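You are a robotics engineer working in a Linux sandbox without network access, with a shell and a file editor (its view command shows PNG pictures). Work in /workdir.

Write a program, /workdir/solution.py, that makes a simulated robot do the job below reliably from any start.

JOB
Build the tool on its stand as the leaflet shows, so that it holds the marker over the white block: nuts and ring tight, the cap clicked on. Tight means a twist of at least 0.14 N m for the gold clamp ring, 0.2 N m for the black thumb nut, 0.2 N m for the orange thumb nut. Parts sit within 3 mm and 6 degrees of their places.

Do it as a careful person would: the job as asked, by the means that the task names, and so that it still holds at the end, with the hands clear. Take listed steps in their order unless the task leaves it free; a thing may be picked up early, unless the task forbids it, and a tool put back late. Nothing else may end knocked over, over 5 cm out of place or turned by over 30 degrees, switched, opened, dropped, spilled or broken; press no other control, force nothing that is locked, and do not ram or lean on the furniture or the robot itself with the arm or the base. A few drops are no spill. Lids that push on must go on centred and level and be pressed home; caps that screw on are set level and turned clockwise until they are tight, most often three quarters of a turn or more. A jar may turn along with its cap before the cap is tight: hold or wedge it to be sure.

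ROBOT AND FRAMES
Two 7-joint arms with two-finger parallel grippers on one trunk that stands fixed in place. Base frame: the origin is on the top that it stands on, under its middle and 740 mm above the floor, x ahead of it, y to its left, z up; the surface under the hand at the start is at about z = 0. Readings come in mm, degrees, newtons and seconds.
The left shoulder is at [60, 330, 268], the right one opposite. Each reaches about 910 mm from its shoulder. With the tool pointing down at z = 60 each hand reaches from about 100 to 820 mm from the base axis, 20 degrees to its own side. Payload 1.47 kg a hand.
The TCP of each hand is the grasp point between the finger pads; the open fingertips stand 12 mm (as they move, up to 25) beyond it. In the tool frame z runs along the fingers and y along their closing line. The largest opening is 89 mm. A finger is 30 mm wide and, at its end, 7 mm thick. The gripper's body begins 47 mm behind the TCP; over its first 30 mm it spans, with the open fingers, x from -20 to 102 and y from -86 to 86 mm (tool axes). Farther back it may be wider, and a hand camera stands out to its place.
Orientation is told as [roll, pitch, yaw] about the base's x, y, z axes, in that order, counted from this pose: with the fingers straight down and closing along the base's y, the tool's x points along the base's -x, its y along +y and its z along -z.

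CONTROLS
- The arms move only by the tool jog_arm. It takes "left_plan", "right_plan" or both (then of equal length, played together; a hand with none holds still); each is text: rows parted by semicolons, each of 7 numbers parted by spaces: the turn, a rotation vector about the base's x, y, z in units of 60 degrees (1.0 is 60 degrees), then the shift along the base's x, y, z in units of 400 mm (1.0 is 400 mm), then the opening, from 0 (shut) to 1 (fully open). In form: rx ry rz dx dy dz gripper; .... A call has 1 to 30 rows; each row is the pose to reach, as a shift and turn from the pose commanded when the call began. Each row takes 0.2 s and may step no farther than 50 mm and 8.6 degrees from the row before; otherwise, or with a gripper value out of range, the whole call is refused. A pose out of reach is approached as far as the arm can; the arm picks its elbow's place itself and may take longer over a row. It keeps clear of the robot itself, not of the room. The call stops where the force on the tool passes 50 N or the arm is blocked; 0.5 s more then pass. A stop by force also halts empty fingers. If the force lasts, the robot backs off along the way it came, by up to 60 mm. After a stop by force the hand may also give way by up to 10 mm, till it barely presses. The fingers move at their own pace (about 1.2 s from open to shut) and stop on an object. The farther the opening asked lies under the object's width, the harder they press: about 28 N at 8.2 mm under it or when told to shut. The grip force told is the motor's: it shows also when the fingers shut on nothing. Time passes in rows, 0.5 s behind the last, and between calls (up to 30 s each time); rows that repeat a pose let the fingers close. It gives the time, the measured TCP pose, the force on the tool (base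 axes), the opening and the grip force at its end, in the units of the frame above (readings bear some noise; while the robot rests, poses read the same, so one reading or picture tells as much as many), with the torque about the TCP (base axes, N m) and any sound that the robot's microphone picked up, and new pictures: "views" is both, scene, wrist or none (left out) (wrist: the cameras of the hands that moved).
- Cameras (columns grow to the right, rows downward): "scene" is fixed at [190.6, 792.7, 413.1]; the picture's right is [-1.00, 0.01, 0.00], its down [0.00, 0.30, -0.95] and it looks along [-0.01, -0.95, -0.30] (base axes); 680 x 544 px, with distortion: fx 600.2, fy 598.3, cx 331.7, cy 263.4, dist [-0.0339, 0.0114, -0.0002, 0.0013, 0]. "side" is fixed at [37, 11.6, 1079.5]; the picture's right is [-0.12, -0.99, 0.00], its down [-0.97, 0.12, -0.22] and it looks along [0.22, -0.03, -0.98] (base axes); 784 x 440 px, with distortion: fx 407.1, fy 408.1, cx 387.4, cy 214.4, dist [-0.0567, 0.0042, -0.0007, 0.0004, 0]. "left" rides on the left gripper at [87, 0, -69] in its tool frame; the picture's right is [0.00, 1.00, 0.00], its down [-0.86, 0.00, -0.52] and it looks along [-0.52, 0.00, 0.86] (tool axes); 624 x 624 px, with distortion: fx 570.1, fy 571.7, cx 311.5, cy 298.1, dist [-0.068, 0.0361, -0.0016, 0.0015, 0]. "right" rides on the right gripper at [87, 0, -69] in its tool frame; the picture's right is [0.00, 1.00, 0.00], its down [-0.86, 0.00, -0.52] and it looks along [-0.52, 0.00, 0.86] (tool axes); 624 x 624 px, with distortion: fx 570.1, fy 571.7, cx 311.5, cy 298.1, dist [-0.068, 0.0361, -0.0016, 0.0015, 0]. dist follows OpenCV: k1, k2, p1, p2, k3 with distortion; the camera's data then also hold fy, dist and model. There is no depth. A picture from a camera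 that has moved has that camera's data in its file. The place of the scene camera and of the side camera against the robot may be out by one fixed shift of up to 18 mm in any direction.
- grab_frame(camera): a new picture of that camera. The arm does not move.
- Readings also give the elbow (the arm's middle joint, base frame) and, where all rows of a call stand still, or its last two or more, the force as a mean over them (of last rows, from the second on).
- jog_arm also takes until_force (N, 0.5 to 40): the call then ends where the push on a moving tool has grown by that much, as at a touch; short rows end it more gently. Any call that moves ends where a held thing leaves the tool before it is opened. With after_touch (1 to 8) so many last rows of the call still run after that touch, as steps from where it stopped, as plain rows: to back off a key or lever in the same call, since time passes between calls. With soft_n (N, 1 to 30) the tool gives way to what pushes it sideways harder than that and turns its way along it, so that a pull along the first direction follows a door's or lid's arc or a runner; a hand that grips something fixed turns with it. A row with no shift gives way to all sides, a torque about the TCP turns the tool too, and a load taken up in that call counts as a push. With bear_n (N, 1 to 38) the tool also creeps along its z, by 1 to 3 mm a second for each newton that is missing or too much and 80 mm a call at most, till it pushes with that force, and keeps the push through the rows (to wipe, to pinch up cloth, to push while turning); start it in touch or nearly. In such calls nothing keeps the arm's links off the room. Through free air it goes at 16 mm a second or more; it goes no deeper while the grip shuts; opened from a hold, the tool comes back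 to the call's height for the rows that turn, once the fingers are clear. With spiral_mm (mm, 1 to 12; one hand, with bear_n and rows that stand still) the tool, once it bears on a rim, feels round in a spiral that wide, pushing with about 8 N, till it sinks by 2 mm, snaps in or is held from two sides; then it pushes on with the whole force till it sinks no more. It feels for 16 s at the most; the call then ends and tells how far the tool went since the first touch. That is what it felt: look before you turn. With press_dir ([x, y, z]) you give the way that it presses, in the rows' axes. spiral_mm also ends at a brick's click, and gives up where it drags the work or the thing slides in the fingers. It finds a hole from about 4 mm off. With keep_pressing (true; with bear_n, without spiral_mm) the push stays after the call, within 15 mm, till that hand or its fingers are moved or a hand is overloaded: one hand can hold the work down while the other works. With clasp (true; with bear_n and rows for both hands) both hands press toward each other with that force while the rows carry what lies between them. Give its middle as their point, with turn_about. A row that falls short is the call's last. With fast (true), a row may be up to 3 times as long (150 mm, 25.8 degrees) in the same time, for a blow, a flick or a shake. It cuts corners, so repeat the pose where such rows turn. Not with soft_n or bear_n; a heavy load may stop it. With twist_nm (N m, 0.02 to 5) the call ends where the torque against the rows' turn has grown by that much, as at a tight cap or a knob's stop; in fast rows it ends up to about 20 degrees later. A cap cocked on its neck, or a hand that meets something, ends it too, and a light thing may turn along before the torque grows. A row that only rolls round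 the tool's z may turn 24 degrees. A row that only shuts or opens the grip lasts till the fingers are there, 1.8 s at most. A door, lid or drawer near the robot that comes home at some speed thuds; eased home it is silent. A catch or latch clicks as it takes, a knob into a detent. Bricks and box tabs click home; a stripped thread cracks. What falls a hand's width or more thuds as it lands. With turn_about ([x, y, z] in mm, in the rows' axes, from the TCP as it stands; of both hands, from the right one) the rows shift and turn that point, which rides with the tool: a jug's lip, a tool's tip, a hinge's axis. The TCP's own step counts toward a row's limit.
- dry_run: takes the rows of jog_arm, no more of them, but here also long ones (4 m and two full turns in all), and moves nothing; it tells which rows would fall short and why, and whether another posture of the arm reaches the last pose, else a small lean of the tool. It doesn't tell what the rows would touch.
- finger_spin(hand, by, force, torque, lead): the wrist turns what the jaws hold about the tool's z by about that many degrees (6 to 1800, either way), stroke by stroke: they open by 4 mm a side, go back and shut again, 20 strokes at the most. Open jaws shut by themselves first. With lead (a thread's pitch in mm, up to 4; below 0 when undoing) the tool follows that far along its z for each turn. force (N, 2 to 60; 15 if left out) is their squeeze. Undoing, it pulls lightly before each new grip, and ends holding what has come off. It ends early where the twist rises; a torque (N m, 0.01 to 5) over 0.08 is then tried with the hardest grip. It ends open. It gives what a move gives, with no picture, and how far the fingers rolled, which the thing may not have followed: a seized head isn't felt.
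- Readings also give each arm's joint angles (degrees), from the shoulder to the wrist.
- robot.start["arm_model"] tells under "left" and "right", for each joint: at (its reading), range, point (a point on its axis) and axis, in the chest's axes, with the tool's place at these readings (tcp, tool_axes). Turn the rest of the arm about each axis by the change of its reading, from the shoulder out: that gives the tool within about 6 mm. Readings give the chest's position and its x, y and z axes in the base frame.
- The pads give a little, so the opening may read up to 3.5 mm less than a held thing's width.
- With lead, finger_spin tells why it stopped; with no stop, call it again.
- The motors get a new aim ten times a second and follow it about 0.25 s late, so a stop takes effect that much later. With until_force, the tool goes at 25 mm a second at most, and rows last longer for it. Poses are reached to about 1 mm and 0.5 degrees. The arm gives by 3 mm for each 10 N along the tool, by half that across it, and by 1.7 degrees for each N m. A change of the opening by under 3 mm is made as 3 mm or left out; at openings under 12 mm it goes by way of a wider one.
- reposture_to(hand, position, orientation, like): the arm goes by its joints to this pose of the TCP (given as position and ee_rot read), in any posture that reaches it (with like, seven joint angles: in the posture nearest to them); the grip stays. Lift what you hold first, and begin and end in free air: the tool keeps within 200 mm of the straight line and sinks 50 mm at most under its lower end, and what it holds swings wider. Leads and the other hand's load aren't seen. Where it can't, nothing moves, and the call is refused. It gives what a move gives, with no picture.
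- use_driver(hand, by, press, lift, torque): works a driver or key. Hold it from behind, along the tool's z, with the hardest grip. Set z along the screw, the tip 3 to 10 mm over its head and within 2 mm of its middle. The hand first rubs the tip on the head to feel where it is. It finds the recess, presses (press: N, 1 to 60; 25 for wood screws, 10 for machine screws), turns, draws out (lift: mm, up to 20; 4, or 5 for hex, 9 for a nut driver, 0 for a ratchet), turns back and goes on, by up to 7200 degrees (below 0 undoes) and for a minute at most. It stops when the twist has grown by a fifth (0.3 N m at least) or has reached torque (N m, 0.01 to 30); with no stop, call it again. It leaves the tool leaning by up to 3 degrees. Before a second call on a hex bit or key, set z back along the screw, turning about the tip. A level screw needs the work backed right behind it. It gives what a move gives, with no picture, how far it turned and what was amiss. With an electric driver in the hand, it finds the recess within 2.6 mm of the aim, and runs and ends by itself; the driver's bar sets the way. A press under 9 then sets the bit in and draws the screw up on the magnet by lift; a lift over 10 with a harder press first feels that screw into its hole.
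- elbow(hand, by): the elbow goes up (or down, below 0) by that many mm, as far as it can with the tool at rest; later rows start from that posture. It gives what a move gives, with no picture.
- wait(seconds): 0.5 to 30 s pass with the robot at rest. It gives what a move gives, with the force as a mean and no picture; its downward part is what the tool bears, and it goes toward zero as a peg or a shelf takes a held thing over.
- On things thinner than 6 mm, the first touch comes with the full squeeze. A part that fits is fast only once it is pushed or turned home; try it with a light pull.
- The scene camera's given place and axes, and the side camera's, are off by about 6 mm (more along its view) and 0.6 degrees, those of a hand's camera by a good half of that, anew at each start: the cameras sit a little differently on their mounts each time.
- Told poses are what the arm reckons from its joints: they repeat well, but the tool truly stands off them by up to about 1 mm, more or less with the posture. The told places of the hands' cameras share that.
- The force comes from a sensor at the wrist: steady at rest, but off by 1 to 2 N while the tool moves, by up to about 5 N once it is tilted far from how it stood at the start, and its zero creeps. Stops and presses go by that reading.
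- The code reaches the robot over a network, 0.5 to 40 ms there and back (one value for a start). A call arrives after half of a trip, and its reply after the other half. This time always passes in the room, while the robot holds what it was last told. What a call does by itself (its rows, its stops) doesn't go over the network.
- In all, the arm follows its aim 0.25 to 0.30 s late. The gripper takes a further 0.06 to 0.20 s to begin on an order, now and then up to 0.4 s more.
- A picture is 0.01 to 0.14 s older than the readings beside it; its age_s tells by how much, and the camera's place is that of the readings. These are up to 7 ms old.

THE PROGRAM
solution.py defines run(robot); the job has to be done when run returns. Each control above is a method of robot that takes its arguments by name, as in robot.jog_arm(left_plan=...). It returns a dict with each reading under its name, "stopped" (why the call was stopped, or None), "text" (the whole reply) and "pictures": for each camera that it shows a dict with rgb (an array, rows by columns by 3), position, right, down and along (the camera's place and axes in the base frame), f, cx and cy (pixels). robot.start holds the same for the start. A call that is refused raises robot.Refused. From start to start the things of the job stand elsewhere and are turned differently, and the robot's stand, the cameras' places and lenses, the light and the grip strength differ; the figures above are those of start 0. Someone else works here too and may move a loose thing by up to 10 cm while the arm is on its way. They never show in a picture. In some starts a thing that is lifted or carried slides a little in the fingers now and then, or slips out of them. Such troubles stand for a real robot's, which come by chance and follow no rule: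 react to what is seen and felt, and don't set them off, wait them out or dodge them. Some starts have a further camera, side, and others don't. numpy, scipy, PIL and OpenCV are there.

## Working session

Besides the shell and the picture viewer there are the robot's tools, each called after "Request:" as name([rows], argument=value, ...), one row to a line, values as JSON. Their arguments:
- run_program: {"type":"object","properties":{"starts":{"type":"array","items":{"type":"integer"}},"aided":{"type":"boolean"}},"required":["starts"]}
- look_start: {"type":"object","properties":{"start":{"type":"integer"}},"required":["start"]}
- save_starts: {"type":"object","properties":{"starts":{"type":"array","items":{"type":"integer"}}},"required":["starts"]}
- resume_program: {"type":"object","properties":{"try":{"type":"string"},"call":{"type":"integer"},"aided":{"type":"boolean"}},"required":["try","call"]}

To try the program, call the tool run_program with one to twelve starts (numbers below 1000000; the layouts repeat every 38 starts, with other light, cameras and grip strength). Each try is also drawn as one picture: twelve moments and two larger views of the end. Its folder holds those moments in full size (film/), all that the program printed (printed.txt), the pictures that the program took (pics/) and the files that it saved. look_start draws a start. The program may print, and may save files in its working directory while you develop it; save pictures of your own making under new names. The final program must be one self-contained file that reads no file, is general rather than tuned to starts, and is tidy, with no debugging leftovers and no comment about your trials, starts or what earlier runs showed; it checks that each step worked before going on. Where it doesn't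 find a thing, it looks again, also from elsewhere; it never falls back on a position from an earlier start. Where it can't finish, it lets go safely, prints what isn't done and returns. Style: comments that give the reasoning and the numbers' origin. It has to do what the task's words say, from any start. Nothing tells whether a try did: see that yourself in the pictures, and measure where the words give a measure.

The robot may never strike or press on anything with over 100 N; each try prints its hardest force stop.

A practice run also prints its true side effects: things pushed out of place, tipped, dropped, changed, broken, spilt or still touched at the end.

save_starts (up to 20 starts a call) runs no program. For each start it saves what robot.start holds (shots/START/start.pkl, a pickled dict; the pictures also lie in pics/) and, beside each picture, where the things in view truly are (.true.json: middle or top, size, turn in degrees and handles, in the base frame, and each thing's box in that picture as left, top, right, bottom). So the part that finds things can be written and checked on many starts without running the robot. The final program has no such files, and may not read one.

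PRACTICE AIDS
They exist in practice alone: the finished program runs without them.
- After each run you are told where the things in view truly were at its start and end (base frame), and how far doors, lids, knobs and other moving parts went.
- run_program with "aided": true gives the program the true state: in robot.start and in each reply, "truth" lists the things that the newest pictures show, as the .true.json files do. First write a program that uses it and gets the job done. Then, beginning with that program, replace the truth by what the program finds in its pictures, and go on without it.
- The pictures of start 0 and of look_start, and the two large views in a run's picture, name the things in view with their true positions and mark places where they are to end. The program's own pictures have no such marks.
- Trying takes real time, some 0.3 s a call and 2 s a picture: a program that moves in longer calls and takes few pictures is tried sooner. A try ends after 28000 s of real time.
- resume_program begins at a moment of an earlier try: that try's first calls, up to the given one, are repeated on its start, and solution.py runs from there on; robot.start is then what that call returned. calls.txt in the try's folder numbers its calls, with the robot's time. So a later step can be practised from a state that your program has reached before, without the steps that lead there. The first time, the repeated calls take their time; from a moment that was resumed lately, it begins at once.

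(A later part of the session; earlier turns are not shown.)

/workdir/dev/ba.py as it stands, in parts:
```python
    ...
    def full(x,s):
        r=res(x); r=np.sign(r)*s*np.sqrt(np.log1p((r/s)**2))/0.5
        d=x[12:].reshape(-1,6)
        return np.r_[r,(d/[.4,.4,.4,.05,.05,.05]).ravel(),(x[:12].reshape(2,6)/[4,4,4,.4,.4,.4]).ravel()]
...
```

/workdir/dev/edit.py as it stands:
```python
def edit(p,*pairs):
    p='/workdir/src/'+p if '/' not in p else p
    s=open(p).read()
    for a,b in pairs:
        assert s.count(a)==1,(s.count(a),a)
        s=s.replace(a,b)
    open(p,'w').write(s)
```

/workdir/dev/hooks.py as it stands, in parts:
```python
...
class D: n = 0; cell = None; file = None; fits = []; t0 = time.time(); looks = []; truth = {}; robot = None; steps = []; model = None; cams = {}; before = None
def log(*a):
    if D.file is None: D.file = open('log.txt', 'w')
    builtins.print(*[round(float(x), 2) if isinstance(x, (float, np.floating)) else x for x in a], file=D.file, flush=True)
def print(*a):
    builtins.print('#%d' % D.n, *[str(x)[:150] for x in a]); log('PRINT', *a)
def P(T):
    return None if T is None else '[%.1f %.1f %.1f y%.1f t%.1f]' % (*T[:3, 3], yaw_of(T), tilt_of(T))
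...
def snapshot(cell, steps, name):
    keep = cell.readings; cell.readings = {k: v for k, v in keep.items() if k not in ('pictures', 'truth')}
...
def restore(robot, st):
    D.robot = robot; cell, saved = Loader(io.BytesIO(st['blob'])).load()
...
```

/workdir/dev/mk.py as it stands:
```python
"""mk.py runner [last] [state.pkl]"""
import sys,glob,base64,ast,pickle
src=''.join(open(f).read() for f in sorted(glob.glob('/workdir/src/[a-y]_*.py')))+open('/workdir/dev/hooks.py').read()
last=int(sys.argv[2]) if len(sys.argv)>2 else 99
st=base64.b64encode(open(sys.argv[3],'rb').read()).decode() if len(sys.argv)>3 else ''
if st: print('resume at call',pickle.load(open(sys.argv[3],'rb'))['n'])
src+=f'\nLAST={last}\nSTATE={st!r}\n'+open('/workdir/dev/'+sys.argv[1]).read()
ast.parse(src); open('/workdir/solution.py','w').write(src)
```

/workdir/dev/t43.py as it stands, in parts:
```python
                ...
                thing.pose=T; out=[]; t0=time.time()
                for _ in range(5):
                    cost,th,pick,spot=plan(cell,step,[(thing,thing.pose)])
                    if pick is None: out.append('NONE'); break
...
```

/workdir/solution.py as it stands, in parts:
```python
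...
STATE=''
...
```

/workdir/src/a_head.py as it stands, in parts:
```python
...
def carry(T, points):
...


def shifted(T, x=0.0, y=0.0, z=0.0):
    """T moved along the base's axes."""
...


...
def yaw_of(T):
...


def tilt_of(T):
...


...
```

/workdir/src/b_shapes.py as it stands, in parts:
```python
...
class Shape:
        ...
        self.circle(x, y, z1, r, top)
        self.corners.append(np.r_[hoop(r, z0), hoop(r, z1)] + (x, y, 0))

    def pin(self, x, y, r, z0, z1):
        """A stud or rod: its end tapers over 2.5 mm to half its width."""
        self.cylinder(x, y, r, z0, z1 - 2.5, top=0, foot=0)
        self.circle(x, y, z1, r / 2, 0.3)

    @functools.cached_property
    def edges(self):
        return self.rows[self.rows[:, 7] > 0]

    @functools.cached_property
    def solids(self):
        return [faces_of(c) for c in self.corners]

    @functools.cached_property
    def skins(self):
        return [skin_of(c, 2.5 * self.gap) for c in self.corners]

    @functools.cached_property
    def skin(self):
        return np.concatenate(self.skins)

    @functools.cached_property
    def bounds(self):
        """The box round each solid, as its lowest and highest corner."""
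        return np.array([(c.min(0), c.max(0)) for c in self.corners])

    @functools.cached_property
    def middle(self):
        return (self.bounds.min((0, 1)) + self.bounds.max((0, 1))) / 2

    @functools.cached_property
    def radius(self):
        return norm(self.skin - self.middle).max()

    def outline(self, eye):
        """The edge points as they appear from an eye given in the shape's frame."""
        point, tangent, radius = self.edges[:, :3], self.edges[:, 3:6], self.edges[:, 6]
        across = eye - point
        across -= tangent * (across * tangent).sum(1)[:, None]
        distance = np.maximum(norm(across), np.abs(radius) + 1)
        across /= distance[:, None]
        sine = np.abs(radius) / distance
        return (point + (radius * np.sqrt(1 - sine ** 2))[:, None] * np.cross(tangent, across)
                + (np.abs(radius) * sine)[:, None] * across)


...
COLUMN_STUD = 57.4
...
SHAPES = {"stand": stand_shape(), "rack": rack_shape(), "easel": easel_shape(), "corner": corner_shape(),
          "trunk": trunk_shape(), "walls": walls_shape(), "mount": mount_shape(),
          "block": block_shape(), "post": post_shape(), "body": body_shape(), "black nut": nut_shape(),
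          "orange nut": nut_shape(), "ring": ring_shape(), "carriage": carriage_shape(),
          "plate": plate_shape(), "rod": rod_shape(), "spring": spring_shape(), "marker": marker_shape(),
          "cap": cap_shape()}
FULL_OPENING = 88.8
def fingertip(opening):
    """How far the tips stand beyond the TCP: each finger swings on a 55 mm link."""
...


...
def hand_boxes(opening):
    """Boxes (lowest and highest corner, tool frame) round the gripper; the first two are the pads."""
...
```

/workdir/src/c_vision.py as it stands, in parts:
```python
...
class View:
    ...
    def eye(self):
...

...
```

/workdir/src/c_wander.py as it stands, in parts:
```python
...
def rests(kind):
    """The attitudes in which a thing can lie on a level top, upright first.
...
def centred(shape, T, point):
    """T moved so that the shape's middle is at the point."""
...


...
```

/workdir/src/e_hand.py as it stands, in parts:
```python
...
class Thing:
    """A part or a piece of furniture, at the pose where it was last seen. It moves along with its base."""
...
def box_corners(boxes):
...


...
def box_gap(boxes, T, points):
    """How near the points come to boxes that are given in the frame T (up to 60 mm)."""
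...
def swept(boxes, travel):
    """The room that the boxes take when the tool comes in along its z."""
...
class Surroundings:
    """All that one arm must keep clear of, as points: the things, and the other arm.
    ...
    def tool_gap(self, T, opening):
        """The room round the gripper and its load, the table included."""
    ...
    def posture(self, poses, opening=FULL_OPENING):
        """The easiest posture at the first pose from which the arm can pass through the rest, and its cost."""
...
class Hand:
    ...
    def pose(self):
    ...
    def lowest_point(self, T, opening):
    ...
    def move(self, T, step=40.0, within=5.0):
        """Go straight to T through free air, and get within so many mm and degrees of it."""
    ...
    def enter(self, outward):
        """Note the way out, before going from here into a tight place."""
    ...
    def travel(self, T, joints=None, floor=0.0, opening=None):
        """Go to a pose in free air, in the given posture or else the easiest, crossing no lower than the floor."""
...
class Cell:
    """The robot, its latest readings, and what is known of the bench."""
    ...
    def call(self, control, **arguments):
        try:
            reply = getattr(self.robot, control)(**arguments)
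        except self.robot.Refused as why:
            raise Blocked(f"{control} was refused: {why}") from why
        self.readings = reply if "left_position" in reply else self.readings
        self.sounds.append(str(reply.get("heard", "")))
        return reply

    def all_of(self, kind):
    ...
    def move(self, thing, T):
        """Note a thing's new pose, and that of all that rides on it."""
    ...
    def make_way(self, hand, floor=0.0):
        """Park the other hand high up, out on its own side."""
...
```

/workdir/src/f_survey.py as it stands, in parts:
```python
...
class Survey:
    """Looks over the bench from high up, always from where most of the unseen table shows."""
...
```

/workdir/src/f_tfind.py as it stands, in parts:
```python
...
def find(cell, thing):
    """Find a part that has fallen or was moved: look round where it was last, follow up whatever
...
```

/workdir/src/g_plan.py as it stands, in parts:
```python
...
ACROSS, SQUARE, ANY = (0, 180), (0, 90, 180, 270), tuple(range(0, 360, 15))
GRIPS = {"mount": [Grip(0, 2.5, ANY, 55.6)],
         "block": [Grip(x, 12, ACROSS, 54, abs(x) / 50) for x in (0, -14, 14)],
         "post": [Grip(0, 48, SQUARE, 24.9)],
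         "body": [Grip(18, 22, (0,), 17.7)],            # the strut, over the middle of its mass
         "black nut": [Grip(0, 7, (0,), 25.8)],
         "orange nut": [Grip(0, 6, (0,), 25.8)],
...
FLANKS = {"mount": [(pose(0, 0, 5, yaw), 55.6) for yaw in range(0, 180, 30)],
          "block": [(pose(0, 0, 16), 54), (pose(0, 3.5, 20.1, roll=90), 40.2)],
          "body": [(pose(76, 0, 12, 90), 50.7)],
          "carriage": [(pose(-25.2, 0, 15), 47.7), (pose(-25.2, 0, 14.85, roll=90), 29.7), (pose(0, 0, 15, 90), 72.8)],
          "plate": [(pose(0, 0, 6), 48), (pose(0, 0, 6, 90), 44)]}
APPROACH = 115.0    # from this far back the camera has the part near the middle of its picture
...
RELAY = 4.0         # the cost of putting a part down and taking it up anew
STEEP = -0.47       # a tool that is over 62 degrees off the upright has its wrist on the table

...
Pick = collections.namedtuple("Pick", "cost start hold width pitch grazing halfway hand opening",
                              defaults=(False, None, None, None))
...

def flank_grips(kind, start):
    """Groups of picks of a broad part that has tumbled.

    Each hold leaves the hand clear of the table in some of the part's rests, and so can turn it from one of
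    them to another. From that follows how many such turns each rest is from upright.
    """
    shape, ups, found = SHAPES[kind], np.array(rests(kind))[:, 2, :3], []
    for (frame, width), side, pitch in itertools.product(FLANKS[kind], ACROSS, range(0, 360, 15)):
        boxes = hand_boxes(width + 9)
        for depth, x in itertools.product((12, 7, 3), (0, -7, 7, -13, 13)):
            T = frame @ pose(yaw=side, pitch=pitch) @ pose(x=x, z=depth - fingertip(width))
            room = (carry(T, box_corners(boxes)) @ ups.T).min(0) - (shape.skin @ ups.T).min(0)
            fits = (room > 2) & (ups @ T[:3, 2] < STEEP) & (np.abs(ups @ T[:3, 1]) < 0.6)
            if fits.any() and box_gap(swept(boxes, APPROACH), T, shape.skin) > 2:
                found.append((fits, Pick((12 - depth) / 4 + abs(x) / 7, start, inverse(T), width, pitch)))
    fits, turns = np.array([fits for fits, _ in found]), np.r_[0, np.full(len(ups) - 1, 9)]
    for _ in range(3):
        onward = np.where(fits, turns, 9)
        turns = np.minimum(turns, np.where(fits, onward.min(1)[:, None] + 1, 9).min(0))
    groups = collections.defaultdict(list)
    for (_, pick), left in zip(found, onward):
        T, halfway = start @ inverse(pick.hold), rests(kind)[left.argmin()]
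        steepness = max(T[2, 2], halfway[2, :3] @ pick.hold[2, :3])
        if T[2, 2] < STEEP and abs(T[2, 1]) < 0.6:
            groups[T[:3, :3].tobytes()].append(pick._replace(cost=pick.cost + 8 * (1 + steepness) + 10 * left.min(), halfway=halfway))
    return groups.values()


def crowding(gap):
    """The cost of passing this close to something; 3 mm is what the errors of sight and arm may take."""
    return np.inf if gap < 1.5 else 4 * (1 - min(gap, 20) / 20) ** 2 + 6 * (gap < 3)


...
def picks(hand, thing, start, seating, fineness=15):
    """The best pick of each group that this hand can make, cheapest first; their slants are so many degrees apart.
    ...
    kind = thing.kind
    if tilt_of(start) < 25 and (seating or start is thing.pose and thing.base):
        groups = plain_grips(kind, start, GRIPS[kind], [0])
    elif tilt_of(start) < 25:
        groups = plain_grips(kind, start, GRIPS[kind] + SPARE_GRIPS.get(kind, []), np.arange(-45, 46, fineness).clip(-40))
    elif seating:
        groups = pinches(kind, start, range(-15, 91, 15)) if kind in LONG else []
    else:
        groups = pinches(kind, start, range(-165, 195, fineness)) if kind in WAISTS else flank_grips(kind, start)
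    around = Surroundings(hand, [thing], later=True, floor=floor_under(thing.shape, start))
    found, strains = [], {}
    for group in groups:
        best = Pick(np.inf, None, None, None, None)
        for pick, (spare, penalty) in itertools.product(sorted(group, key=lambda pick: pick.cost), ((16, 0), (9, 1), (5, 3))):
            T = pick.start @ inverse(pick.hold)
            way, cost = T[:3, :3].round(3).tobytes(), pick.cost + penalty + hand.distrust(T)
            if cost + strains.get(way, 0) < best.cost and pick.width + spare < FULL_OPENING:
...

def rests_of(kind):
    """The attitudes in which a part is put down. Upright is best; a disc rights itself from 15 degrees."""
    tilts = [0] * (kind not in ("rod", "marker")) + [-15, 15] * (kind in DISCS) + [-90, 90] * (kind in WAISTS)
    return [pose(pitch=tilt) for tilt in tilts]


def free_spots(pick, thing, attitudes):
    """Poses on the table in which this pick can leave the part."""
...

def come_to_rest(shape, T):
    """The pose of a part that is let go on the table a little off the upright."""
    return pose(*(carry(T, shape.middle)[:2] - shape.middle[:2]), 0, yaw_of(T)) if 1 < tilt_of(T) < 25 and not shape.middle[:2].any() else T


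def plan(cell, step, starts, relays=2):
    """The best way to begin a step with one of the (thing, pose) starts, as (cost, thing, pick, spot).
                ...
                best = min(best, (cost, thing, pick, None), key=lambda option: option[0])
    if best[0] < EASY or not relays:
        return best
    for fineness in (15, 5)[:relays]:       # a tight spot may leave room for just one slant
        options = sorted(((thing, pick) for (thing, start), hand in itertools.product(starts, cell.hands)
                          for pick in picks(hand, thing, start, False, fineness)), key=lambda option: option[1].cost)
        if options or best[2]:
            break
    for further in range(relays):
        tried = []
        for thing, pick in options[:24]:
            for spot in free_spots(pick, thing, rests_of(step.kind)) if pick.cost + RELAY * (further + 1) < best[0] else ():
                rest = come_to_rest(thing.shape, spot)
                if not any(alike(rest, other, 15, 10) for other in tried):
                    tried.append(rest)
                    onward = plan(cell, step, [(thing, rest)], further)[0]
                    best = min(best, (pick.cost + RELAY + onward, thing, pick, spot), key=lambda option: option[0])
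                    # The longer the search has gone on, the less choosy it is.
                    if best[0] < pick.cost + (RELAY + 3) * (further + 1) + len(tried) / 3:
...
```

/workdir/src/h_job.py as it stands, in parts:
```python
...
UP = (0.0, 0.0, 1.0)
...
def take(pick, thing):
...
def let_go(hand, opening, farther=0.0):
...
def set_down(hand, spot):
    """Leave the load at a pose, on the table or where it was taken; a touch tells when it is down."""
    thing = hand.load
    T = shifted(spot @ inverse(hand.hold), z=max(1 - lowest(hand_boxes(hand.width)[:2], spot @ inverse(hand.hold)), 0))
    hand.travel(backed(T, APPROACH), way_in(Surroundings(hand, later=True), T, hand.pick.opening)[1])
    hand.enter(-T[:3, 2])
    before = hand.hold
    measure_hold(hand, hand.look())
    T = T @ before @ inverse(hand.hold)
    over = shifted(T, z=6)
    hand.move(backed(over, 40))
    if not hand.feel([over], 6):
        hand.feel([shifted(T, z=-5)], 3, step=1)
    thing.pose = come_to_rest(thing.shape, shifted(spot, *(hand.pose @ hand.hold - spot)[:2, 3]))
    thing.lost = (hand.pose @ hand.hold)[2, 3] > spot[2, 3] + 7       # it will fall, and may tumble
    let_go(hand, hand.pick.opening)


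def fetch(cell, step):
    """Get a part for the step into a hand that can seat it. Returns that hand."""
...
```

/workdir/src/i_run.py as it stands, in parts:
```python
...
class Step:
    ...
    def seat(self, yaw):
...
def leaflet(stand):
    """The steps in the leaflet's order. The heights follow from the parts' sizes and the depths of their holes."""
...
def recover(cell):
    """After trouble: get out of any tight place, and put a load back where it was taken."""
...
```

```bash
cd /workdir/dev; cat > t45.py <<'EOF'
from mc import *
F=dict(FLANKS); F['body']=[(pose(76,0,12,90),50.7),(pose(57.4,0,80,90),13.7),(pose(82.8,0,11.9,roll=90),23.8),(pose(-25,0,6.9,roll=90),13.8)]
F['carriage']=F['carriage']+[(pose(-25.2,18,15,90),22.6),(pose(-25.2,-18,15,90),22.6)]
F['mount']=F['mount'][:1]+[(pose(0,0,22),49)]
for kind in ('body','carriage','block','mount'):
    shape=SHAPES[kind]; ups=np.array(rests(kind))[:,2,:3]; print(kind,ups.round(2).tolist())
    for frame,width in F[kind]:
        boxes=hand_boxes(width+9); C=box_corners(boxes); E=collections.defaultdict(list)
        for side,pitch,depth,x in itertools.product(ACROSS,range(0,360,5),(12,7,3),(0,-7,7,-13,13)):
            T=frame@pose(yaw=side,pitch=pitch)@pose(x=x,z=depth-fingertip(width))
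            room=(carry(T,C)@ups.T).min(0)-(shape.skin@ups.T).min(0)
            fits=(room>2)&(ups@T[:3,2]<STEEP)&(np.abs(ups@T[:3,1])<.6)
            if fits.sum()>1 and box_gap(swept(boxes,APPROACH),T,shape.skin)>2:
                for a,b in itertools.combinations(np.nonzero(fits)[0],2): E[a,b].append((max(ups[a]@T[:3,2],ups[b]@T[:3,2]),abs(x)+12-depth,side,pitch,depth,x,min(room[a],room[b])))
        print('  ',frame[:3,3],width)
        for (a,b),v in sorted(E.items()):
            if kind=='mount' and a>1: continue
            bst=min(v,key=lambda e:8*e[0]+e[1]/5); print('      ',a,b,len(v),'slant %.0f'%np.degrees(np.arccos(-bst[0])),bst[2:6],'room %.1f'%bst[6], 'pitches',sorted({e[3] for e in v}))
EOF
timeout 550 python t45.py
```

```text
body [[0.0, 0.0, 1.0], [0.05, -0.98, -0.18], [0.05, 0.98, -0.18]]
   [76.  0. 12.] 50.7
   [57.4  0.  80. ] 13.7
       0 1 2 slant 60 (0, 140, 3, 7) room 3.3 pitches [140]
       0 2 2 slant 60 (180, 140, 3, 7) room 3.3 pitches [140]
   [82.8  0.  11.9] 23.8
   [-25.    0.    6.9] 13.8
carriage [[0.0, 0.0, 1.0], [0.12, -0.0, -0.99], [-0.27, -0.96, 0.0], [-0.27, 0.96, 0.0], [1.0, -0.0, 0.0]]
   [-25.2   0.   15. ] 47.7
       0 4 1 slant 60 (180, 150, 3, 7) room 2.4 pitches [150]
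       1 4 6 slant 53 (180, 60, 3, 0) room 2.2 pitches [60, 65, 320, 325, 330]
   [-25.2    0.    14.85] 29.7
   [ 0.  0. 15.] 72.8
   [-25.2  18.   15. ] 22.6
   [-25.2 -18.   15. ] 22.6
block [[0.0, 0.0, 1.0], [-0.0, 0.28, -0.96], [-0.0, -1.0, 0.0], [-0.0, 1.0, 0.0], [-0.97, 0.0, -0.25], [0.97, 0.0, -0.25]]
   [ 0.  0. 16.] 54
       0 4 9 slant 55 (180, 235, 3, 0) room 2.6 pitches [135, 235, 240]
       0 5 9 slant 55 (0, 235, 3, 0) room 2.6 pitches [135, 235, 240]
       1 4 58 slant 46 (180, 330, 3, 0) room 2.1 pitches [25, 30, 35, 40, 45, 50, 55, 60, 315, 320, 325, 330, 335, 340, 345]
       1 5 58 slant 46 (0, 330, 3, 0) room 2.1 pitches [25, 30, 35, 40, 45, 50, 55, 60, 315, 320, 325, 330, 335, 340, 345]
   [ 0.   3.5 20.1] 40.2
       2 4 93 slant 47 (180, 225, 12, 0) room 4.9 pitches [130, 135, 140, 145, 150, 215, 220, 225, 230, 235, 240]
       2 5 93 slant 47 (0, 225, 12, 0) room 4.9 pitches [130, 135, 140, 145, 150, 215, 220, 225, 230, 235, 240]
       3 4 125 slant 47 (180, 315, 12, 0) room 5.0 pitches [35, 40, 45, 50, 55, 60, 310, 315, 320, 325, 330]
       3 5 125 slant 47 (0, 315, 12, 0) room 5.0 pitches [35, 40, 45, 50, 55, 60, 310, 315, 320, 325, 330]
mount [[0.0, 0.0, 1.0], [0.0, 0.0, -1.0], [0.55, -0.0, -0.83], [-0.55, 0.0, -0.83], [0.54, -0.81, -0.22], [0.96, -0.19, -0.22], [-0.96, -0.19, -0.22], [-0.54, -0.81, -0.22], [-0.54, 0.81, -0.22], [0.19, 0.96, -0.22], [0.81, 0.54, -0.22]]
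   [0. 0. 5.] 55.6
       1 2 439 slant 18 (0, 345, 12, 0) room 14.4 pitches [0, 5, 10, 15, 20, 25, 30, 35, 40, 45, 50, 55, 60, 310, 315, 320, 325, 330, 335, 340, 345, 350, 355]
       1 3 439 slant 18 (0, 15, 12, 0) room 14.4 pitches [0, 5, 10, 15, 20, 25, 30, 35, 40, 45, 50, 55, 60, 310, 315, 320, 325, 330, 335, 340, 345, 350, 355]
       1 5 133 slant 40 (180, 40, 12, 0) room 3.2 pitches [30, 35, 40, 45, 50, 55, 60, 310, 315, 320, 325, 330, 335, 340]
       1 6 133 slant 40 (0, 40, 12, 0) room 3.2 pitches [30, 35, 40, 45, 50, 55, 60, 310, 315, 320, 325, 330, 335, 340]
       1 10 22 slant 45 (0, 315, 3, 7) room 2.3 pitches [30, 35, 40, 45, 50, 55, 60, 315, 320, 325, 330, 335, 340]
   [ 0.  0. 22.] 49
       0 5 2 slant 59 (180, 135, 3, 0) room 2.0 pitches [135, 240]
       0 6 2 slant 59 (0, 135, 3, 0) room 2.0 pitches [135, 240]
```

```bash
cd /workdir/dev; python - <<'EOF'
from edit import edit
s=open('/workdir/src/g_plan.py').read()
a=s.index('def flank_grips'); b=s.index('def crowding')
s=s[:a]+'''@functools.cache
def turning_holds(kind):
    """The holds on a tumbled broad part, as picks without a start; each turn that is still to come costs 30.

    A hold leaves the hand clear of the table in some of the part's rests, and so can turn it from one of
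    them to another. Into the upright it tips by itself from 30 degrees, which spares the hand a flat slant.
    """
    shape, found = SHAPES[kind], []
    for (frame, width), side, pitch in itertools.product(FLANKS[kind], ACROSS, range(0, 360, 10)):
        slant, boxes = frame @ pose(yaw=side, pitch=pitch), hand_boxes(width + 9)
        tipped = pose(pitch=np.clip(150 - tilt_of(slant), 0, 30)) @ pose(yaw=-np.degrees(np.arctan2(slant[1, 2], slant[0, 2])))
        attitudes, corners = np.array([tipped] + rests(kind)[1:]), box_corners(boxes)
        ups = attitudes[:, 2, :3]
        for depth, x in itertools.product((12, 7, 3), (0, -7, 7, -13, 13)):
            T = slant @ pose(x=x, z=depth - fingertip(width))
            room = (carry(T, corners) @ ups.T).min(0) - (shape.skin @ ups.T).min(0)
            fits = (room > 2) & (ups @ T[:3, 2] < STEEP) & (np.abs(ups @ T[:3, 1]) < 0.6)
            if fits.any() and box_gap(swept(boxes, APPROACH), T, shape.skin) > 2:
                found.append((fits, attitudes, Pick((12 - depth) / 4 + abs(x) / 7, None, inverse(T), width, pitch)))
    fits, turns = np.array([hold[0] for hold in found]), np.r_[0, np.full(len(ups) - 1, 9)]
    for _ in range(3):
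        onward = np.where(fits, turns, 9)
        turns = np.minimum(turns, np.where(fits, onward.min(1)[:, None] + 1, 9).min(0))
    return [pick._replace(cost=pick.cost + 30 * left.min(), halfway=attitudes[left.argmin()])
            for (_, attitudes, pick), left in zip(found, onward) if left.min() < 9]


def turning_grips(kind, start):
    """Groups of picks of a tumbled broad part. The steeper the tool, in taking and in leaving it, the better."""
    groups = collections.defaultdict(list)
    for pick in turning_holds(kind):
        _, askew, upward = pick.hold[:3, :3] @ start[2, :3]
        if upward < STEEP and abs(askew) < 0.6:
            cost = pick.cost + 8 * (1 + max(upward, pick.hold[2, :3] @ pick.halfway[2, :3]))
            groups[pick.hold[:3, :3].round(3).tobytes()].append(pick._replace(cost=cost, start=start))
    return groups.values()


'''+s[b:]
open('/workdir/src/g_plan.py','w').write(s)
edit('g_plan.py',('else flank_grips(kind, start)','else turning_grips(kind, start)'),
('''def come_to_rest(shape, T):
    """The pose of a part that is let go on the table a little off the upright."""
    return pose(*(carry(T, shape.middle)[:2] - shape.middle[:2]), 0, yaw_of(T)) if 1 < tilt_of(T) < 25 and not shape.middle[:2].any() else T
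''','''def come_to_rest(shape, T):
    """The pose of a part that is let go on the table a little off the upright."""
    return centred(shape, pose(yaw=yaw_of(T)), np.r_[carry(T, shape.middle)[:2], shape.middle[2]]) if 1 < tilt_of(T) < 35 else T
'''),
('''    for further in range(relays):
        tried = []
''','''    for further in range(0 if step.kind in FLANKS and tilt_of(starts[0][1]) >= 25 else relays):
        tried = []
'''),
('''"body": [(pose(76, 0, 12, 90), 50.7)],''','''"body": [(pose(76, 0, 12, 90), 50.7), (pose(COLUMN_STUD, 0, 80, 90), 13.7)],'''))
EOF
timeout 550 python t43.py . 17 5
```

```text
17 mount [ 0.  0. -1.] [297.1 -189.1 33.2 y-55.8 t180.0] r33.7 w56 s40>t103 s38 | r4.4 w56 s25>t30 s50 | r2.6 w56 s0 30s
17 mount [ 0.55 -0.   -0.83] [269.8 -187.5 33.8 y132.5 t146.5] l31.6 w56 s26>t103 s28 | r5.7 w56 s35>t30 s50 | r2.6 w56 s0 23s
17 mount [-0.55  0.   -0.83] [285.9 -178.4 33.8 y40.1 t146.5] r33.3 w56 s7>t103 s38 | r4.4 w56 s25>t30 s50 | r2.6 w56 s0 24s
17 mount [ 0.54 -0.81 -0.22] [258.3 -183.3 28.8 y9.8 t102.7] r4.2 w56 s23>t30 s50 | r2.6 w56 s0 7s
17 mount [ 0.96 -0.19 -0.22] [303.7 -171.9 28.8 y-43.0 t102.7] l6.0 w56 s25>t30 s50 | r2.6 w56 s0 9s
17 block [-0.    0.28 -0.96] [163.2 56.6 36.6 y154.5 t163.6] l34.7 w54 s34>t104 s46 | r23.4 w54 s14>t30 s60 | r2.4 w54 s0 11s
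17 block [-0. -1.  0.] [168.7 44.0 27.0 y114.1 t90.0] l34.6 w40 s30>t104 s61 | r7.0 w54 s44>t30 s30 | r0.0 w54 s0 11s
17 block [-0.  1.  0.] [152.9 29.2 27.0 y23.4 t90.0] r35.8 w40 s30>t104 s61 | l2.1 w54 s34>t30 s40 | r2.4 w54 s0 10s
17 block [-0.97  0.   -0.25] [143.6 -1.4 43.6 y-51.0 t104.3] l31.0 w54 s26>t104 s26 | r5.7 w54 s44>t30 s30 | r0.0 w54 s0 17s
17 block [ 0.97  0.   -0.25] [153.0 73.0 43.6 y-3.2 t104.3] l3.5 w54 s34>t30 s40 | r2.4 w54 s0 4s
17 body [ 0.05 -0.98 -0.18] [295.3 375.3 24.3 y147.7 t100.2] l24.2 w51 s11>t30 s60 | l3.2 w18 s0 3s
17 body [ 0.05  0.98 -0.18] [283.6 260.9 24.3 y-170.1 t100.2] l9.0 w14 s60>t10 s30 | l3.1 w18 s0 3s
17 carriage [ 0.12 -0.   -0.99] [445.0 41.2 34.0 y-124.8 t172.9] l37.3 w48 s33>t90 s50 | r4.1 w48 s30>t30 s30 | l5.2 w48 s0 5s
17 carriage [-0.27 -0.96  0.  ] [425.2 94.1 19.2 y-122.9 t90.0] r5.6 w73 s25>t30 s40 | l3.9 w48 s0 2s
17 carriage [-0.27  0.96  0.  ] [409.4 45.9 19.2 y151.7 t90.0] r5.4 w73 s25>t30 s40 | l1.9 w48 s0 4s
17 carriage [ 1. -0.  0.] [442.2 70.2 36.5 y47.2 t90.0] l5.8 w48 s20>t30 s40 | l0.0 w48 s0 2s
17 plate [-1.  0.  0.] [196.0 -452.5 22.0 y-57.1 t90.0] r2.7 w48 s30>t30 s30 | r0.0 w48 s0 3s
17 plate [ 1. -0.  0.] [219.9 -428.3 22.0 y30.5 t90.0] r26.4 w48 s10>t30 s50 | r0.0 w48 s0 2s
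17 plate [-0. -1.  0.] [182.3 -448.8 24.0 y-59.9 t90.0] r3.1 w44 s30>t30 s30 | r0.0 w48 s0 2s
17 plate [-0.  1.  0.] [190.4 -457.0 24.0 y-164.4 t90.0] r30.2 w44 s10>t30 s50 | r0.0 w48 s0 3s
5 mount [ 0.  0. -1.] [281.1 -391.7 33.2 y-70.2 t180.0] l32.4 w56 s40>t103 s37 | r4.1 w56 s33>t30 s40 | r5.6 w56 s0 21s
5 mount [ 0.55 -0.   -0.83] [320.1 -395.3 33.8 y102.9 t146.5] l32.6 w56 s27>t103 s20 | l6.2 w56 s17>t30 s60 | l0.0 w56 s0 11s
5 mount [-0.55  0.   -0.83] [296.9 -381.8 33.8 y-32.9 t146.5] l33.4 w56 s35>t103 s37 | l5.8 w56 s13>t30 s60 | l0.0 w56 s0 14s
5 mount [ 0.54 -0.81 -0.22] [288.9 -406.4 28.8 y-82.0 t102.7] r5.4 w56 s42>t30 s40 | r5.6 w56 s0 11s
5 mount [ 0.96 -0.19 -0.22] [339.9 -391.4 28.8 y114.4 t102.7] r7.2 w56 s17>t30 s60 | r5.6 w56 s0 11s
5 block [-0.    0.28 -0.96] [405.6 -531.7 36.6 y33.9 t163.6] r39.0 w54 s61>t104 s16 | r30.3 w54 s16>t104 s16 | r30.3 w54 s16>t104 s16 | r30.3 w54 s16>t104 s16 | r30.3 w54 s16>t104 s16 25s
5 block [-0. -1.  0.] [411.6 -511.7 27.0 y153.6 t90.0] r43.0 w40 s30>t104 s61 | r3.0 w54 s24>t30 s50 | r5.1 w54 s0 6s
5 block [-0.  1.  0.] [411.8 -547.8 27.0 y-172.3 t90.0] r38.0 w40 s40>t104 s51 | r3.0 w54 s24>t30 s50 | r5.1 w54 s0 7s
5 block [-0.97  0.   -0.25] [430.8 -526.1 43.6 y64.5 t104.3] r2.7 w54 s34>t30 s40 | r5.1 w54 s0 4s
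5 block [ 0.97  0.   -0.25] [379.9 -509.7 43.6 y-37.6 t104.3] r3.3 w54 s34>t30 s40 | r5.1 w54 s0 3s
5 body [ 0.05 -0.98 -0.18] [147.9 196.6 24.3 y165.2 t100.2] l5.8 w51 s20>t30 s50 | l1.9 w18 s0 4s
5 body [ 0.05  0.98 -0.18] [166.1 120.9 24.3 y-113.3 t100.2] r9.9 w14 s60>t10 s30 | l5.7 w18 s0 4s
5 carriage [ 0.12 -0.   -0.99] [409.0 -1.6 34.0 y-69.8 t172.9] l36.5 w48 s33>t90 s50 | r6.7 w48 s0>t30 s60 | l3.5 w48 s15>t0 s15 | l1.4 w48 s0 7s
5 carriage [-0.27 -0.96  0.  ] [453.3 20.9 19.2 y161.5 t90.0] l6.0 w73 s25>t30 s40 | r0.0 w48 s0 5s
5 carriage [-0.27  0.96  0.  ] [432.4 -41.4 19.2 y174.8 t90.0] r5.5 w73 s25>t30 s40 | l6.0 w48 s0 7s
5 carriage [ 1. -0.  0.] [448.7 -36.0 36.5 y31.4 t90.0] l4.8 w48 s20>t30 s40 | l1.4 w48 s0 3s
5 plate [-1.  0.  0.] [432.2 -153.1 22.0 y5.2 t90.0] l3.0 w48 s20>t30 s40 | r0.0 w48 s0 5s
5 plate [ 1. -0.  0.] [449.7 -178.6 22.0 y153.1 t90.0] r6.5 w48 s30>t30 s30 | l6.1 w48 s0 6s
5 plate [-0. -1.  0.] [434.2 -148.8 24.0 y53.8 t90.0] l4.0 w44 s20>t30 s40 | r0.0 w48 s0 4s
5 plate [-0.  1.  0.] [478.1 -163.3 24.0 y176.4 t90.0] l5.6 w44 s10>t30 s50 | r0.0 w48 s0 3s
```

```bash
cd /workdir/dev; python - <<'EOF'
from edit import edit
edit('g_plan.py',
('''    for further in range(0 if step.kind in FLANKS and tilt_of(starts[0][1]) >= 25 else relays):
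        tried = []
        for thing, pick in options[:24]:
            for spot in free_spots(pick, thing, rests_of(step.kind)) if pick.cost + RELAY * (further + 1) < best[0] else ():
''','''    for further in range(relays):
        tried = []
        for thing, pick in options[:24]:
            hopeful = pick.cost + RELAY * (further + 1) < best[0] and pick.cost < TURN * (further + 1)
            for spot in free_spots(pick, thing, rests_of(step.kind, pick)) if hopeful else ():
'''),
('''def rests_of(kind):
    """The attitudes in which a part is put down. Upright is best; a disc rights itself from 15 degrees."""
''','''def rests_of(kind, pick):
    """The attitudes in which a part is put down. Upright is best; a disc rights itself from 15 degrees."""
    if kind in FLANKS and pick.halfway is not None:
        return [pick.halfway]
'''),
('''as picks without a start; each turn that is still to come costs 30.''','''as picks without a start.'''),
('pick.cost + 30 * left.min()','pick.cost + TURN * left.min()'),
('''STEEP = -0.47''','''TURN = 30.0         # and that of each further turn that a tumbled part needs
STEEP = -0.47'''))
edit('h_job.py',
('''    thing.lost = (hand.pose @ hand.hold)[2, 3] > spot[2, 3] + 7       # it will fall, and may tumble
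''','''    # It must be sought anew if it has some way to fall, or if it is a broad part that was turned over.
    thing.lost = (hand.pose @ hand.hold)[2, 3] > spot[2, 3] + 7 or thing.kind in FLANKS and hand.pick.halfway is not None
'''),
('''    for _ in range(5):
        _, thing, pick, spot = plan(''','''    for _ in range(6):
        _, thing, pick, spot = plan('''))
EOF
(timeout 550 python t43.py 'blo|bod|car|pla' 5 > /tmp/t43a.txt 2>&1 &) ; timeout 550 python t43.py 'blo|bod|car' 12 30 > /tmp/t43b.txt 2>&1; cat /tmp/t43a.txt /tmp/t43b.txt
```

```text
5 block [-0.    0.28 -0.96] [388.2 -517.4 36.6 y19.8 t163.6] r41.7 w54 s43>t104 s36 | r5.3 w54 s44>t30 s30 | r0.4 w54 s0 16s
5 block [-0. -1.  0.] [431.5 -536.9 27.0 y12.9 t90.0] r37.8 w40 s30>t104 s61 | l2.3 w54 s34>t30 s40 | l0.0 w54 s0 13s
5 block [-0.  1.  0.] [415.1 -518.7 27.0 y-122.9 t90.0] r33.9 w40 s50>t104 s42 | l2.3 w54 s34>t30 s40 | l0.0 w54 s0 19s
5 block [-0.97  0.   -0.25] [394.6 -537.4 43.6 y179.7 t104.3] r3.2 w54 s34>t30 s40 | r0.4 w54 s0 8s
5 block [ 0.97  0.   -0.25] [451.9 -523.7 43.6 y156.6 t104.3] r9.2 w54 s14>t30 s60 | r0.4 w54 s0 10s
5 body [ 0.05 -0.98 -0.18] [103.7 172.6 24.3 y-145.5 t100.2] l6.2 w51 s11>t30 s60 | l0.0 w18 s0 5s
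5 body [ 0.05  0.98 -0.18] [149.8 182.8 24.3 y-26.9 t100.2] r3.3 w51 s20>t30 s50 | l0.9 w18 s0 3s
5 carriage [ 0.12 -0.   -0.99] [429.4 -17.9 34.0 y97.7 t172.9] r35.7 w48 s43>t90 s40 | r6.3 w48 s0>t30 s60 | r0.1 w48 s0 18s
5 carriage [-0.27 -0.96  0.  ] [450.2 -15.3 19.2 y154.5 t90.0] l6.8 w73 s19>t30 s50 | r0.0 w48 s0 5s
5 carriage [-0.27  0.96  0.  ] [401.2 1.5 19.2 y52.4 t90.0] r5.2 w73 s25>t30 s40 | l3.4 w48 s0 6s
5 carriage [ 1. -0.  0.] [435.2 9.8 36.5 y103.6 t90.0] l3.5 w48 s30>t30 s30 | l0.8 w48 s0 2s
5 plate [-1.  0.  0.] [431.8 -175.2 22.0 y157.2 t90.0] l6.2 w48 s20>t30 s40 | r0.0 w48 s0 7s
5 plate [ 1. -0.  0.] [419.6 -158.0 22.0 y139.1 t90.0] r3.4 w48 s30>t30 s30 | r0.0 w48 s0 4s
5 plate [-0. -1.  0.] [461.4 -150.6 24.0 y161.5 t90.0] l3.4 w44 s20>t30 s40 | r0.0 w48 s0 2s
5 plate [-0.  1.  0.] [445.5 -189.5 24.0 y174.8 t90.0] r2.4 w44 s30>t30 s30 | r0.0 w48 s0 2s
12 block [-0.    0.28 -0.96] [191.7 -322.5 36.6 y-179.7 t163.6] r34.2 w54 s43>t104 s36 | r4.4 w54 s44>t30 s30 | r0.0 w54 s0 17s
12 block [-0. -1.  0.] [191.6 -364.2 27.0 y-25.5 t90.0] r34.2 w40 s30>t104 s61 | r2.3 w54 s34>t30 s40 | r0.0 w54 s0 17s
12 block [-0.  1.  0.] [163.0 -304.8 27.0 y38.9 t90.0] r35.6 w40 s50>t104 s42 | r2.5 w54 s34>t30 s40 | r0.0 w54 s0 18s
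12 block [-0.97  0.   -0.25] [163.0 -353.7 43.6 y-141.5 t104.3] r4.1 w54 s34>t30 s40 | r0.0 w54 s0 11s
12 block [ 0.97  0.   -0.25] [208.0 -319.4 43.6 y163.3 t104.3] r31.8 w54 s26>t104 s26 | l1.9 w54 s34>t30 s40 | r0.0 w54 s0 71s
12 body [ 0.05 -0.98 -0.18] [238.2 236.0 24.3 y3.7 t100.2] l5.3 w51 s40>t30 s30 | l2.9 w18 s0 4s
12 body [ 0.05  0.98 -0.18] [169.3 253.3 24.3 y112.6 t100.2] l7.5 w14 s20>t30 s50 | l2.9 w18 s0 6s
12 carriage [ 0.12 -0.   -0.99] [556.0 -205.3 34.0 y-46.2 t172.9] r37.8 w48 s23>t90 s60 | r4.8 w48 s30>t30 s30 | l3.2 w48 s0 24s
12 carriage [-0.27 -0.96  0.  ] [531.7 -173.8 19.2 y-164.5 t90.0] l6.7 w73 s16>t30 s60 | l3.0 w48 s0 6s
12 carriage [-0.27  0.96  0.  ] [538.4 -203.8 19.2 y162.5 t90.0] l7.8 w73 s25>t30 s40 | l0.8 w48 s0 4s
12 carriage [ 1. -0.  0.] [520.2 -183.8 36.5 y-143.8 t90.0] l7.1 w48 s0>t30 s60 | l1.3 w48 s0 3s
30 block [-0.    0.28 -0.96] [381.6 -764.2 36.6 y174.9 t163.6] r35.0 w54 s34>t104 s46 | r3.5 w54 s34>t30 s40 | r0.5 w54 s0 28s
30 block [-0. -1.  0.] [383.5 -697.5 27.0 y123.3 t90.0] r34.1 w40 s30>t104 s61 | r3.2 w54 s24>t30 s50 | r0.5 w54 s0 7s
30 block [-0.  1.  0.] [400.9 -760.0 27.0 y-152.5 t90.0] r33.9 w40 s50>t104 s42 | r2.8 w54 s34>t30 s40 | r0.5 w54 s0 9s
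30 block [-0.97  0.   -0.25] [387.3 -727.5 43.6 y33.0 t104.3] r2.5 w54 s34>t30 s40 | r0.5 w54 s0 2s
30 block [ 0.97  0.   -0.25] [356.7 -723.0 43.6 y-35.2 t104.3] r2.9 w54 s24>t30 s50 | r0.5 w54 s0 2s
30 body [ 0.05 -0.98 -0.18] [213.9 2.7 24.3 y-173.2 t100.2] r6.7 w14 s11>t30 s60 | r0.2 w18 s0 4s
30 body [ 0.05  0.98 -0.18] [224.3 -100.3 24.3 y-114.2 t100.2] r5.7 w51 s30>t30 s40 | r0.0 w18 s0 4s
30 carriage [ 0.12 -0.   -0.99] [496.1 -571.8 34.0 y-25.6 t172.9] r60.1 w48 s3>t173 s3 | r36.1 w48 s33>t90 s50 | l4.7 w48 s30>t30 s30 | r0.0 w48 s0 8s
30 carriage [-0.27 -0.96  0.  ] [496.4 -592.9 19.2 y-24.1 t90.0] r5.5 w73 s25>t30 s40 | r0.0 w48 s0 4s
30 carriage [-0.27  0.96  0.  ] [494.7 -578.3 19.2 y-164.0 t90.0] r30.1 w30 s4>t90 s4 | l5.2 w73 s25>t30 s40 | r0.0 w48 s0 13s
30 carriage [ 1. -0.  0.] [494.8 -541.0 36.5 y-110.4 t90.0] r4.3 w48 s30>t30 s30 | r1.5 w48 s0 2s
```

```bash
cd /workdir/dev; cat > r2.py <<'EOF'

def topple(cell, thing, rng):
    """development only: let a part fall on its side or its back"""
    kind = thing.kind
    options = sorted((p for h in cell.hands for p in picks(h, thing, thing.pose, False) if p.width == GRIPS[kind][0].width), key=lambda p: p.cost - p.pitch / 6)
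    pick = options[0]; hand = pick.hand
    take(pick, thing)
    spots = list(itertools.islice(free_spots(pick, thing, [pose()]), 6)); spot = spots[int(rng.integers(len(spots)))]
    around = Surroundings(hand); want = rests(kind)[1 + int(rng.integers(min(len(rests(kind)) - 1, 5)))] if rng.random() < .6 else rests(kind)[1]
    best = []
    for _ in range(1500):
        R = np.eye(4); R[:3, :3] = Rotation.random(random_state=rng).as_matrix()
        if R[2, 2] > 0.25: continue
        A = R @ hand.hold; off = np.degrees(np.arccos(np.clip(A[2, :3] @ want[2, :3], -1, 1)))
        best.append((off, A))
    for off, A in sorted(best, key=lambda b: b[0])[:150]:
        A = centred(thing.shape, A, np.r_[carry(spot, thing.shape.middle)[:2], 0]); T = A @ inverse(hand.hold)
        T = shifted(T, z=25 - hand.lowest_point(T, FULL_OPENING))
        cost, q = around.posture([shifted(T, z=80), T])
        if cost < 7 and around.tool_gap(T, FULL_OPENING) > 15 and around.tool_gap(shifted(T, z=80), FULL_OPENING) > 15:
            try: hand.travel(shifted(T, z=80), q)
            except Trouble as e: print(e); continue
            hand.enter(UP); hand.move(T); thing.pose = hand.pose @ hand.hold; print('toppling', kind, 'off %.0f' % off, P(thing.pose), want[2, :3])
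            let_go(hand, FULL_OPENING); thing.lost = True; return
    set_down(hand, spot)

def run(robot):
    D.robot = robot; D.done = 0
    if STATE: cell, steps = restore(robot, pickle.loads(base64.b64decode(STATE)))
    else: cell = Cell(robot); Survey(cell).run(); steps = leaflet(cell.stand)
    D.steps = steps; rng = np.random.default_rng(int(abs(robot.start['left_position'][0] * 10)))
    for k in (9, 4, 1, 0):
        step = steps[k]; thing = cell.all_of(step.kind)[0]; log('STEP', k, step.kind, 'at call', D.n)
        if step.base.thing is None: step.base.thing = Thing(step.base.kind, step.base.seat(0))
        try:
            if thing.lost: find(cell, thing)
            topple(cell, thing, rng)
            for _ in range(4):
                try:
                    if thing.lost: find(cell, thing)
                    hand = fetch(cell, step); set_down(hand, hand.pick.start); print('RIGHTED', step.kind, P(thing.pose)); break
                except Trouble as e: print(e); recover(cell)
        except Trouble as e: print('ENDED', e); recover(cell)
        except Exception as e: log(traceback.format_exc()); print('ENDED', repr(e))
    snapshot(cell, steps, 'end')
    for h in cell.hands: cell.make_way(h)
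EOF
python mk.py r2.py
```

```text
(no output)
```

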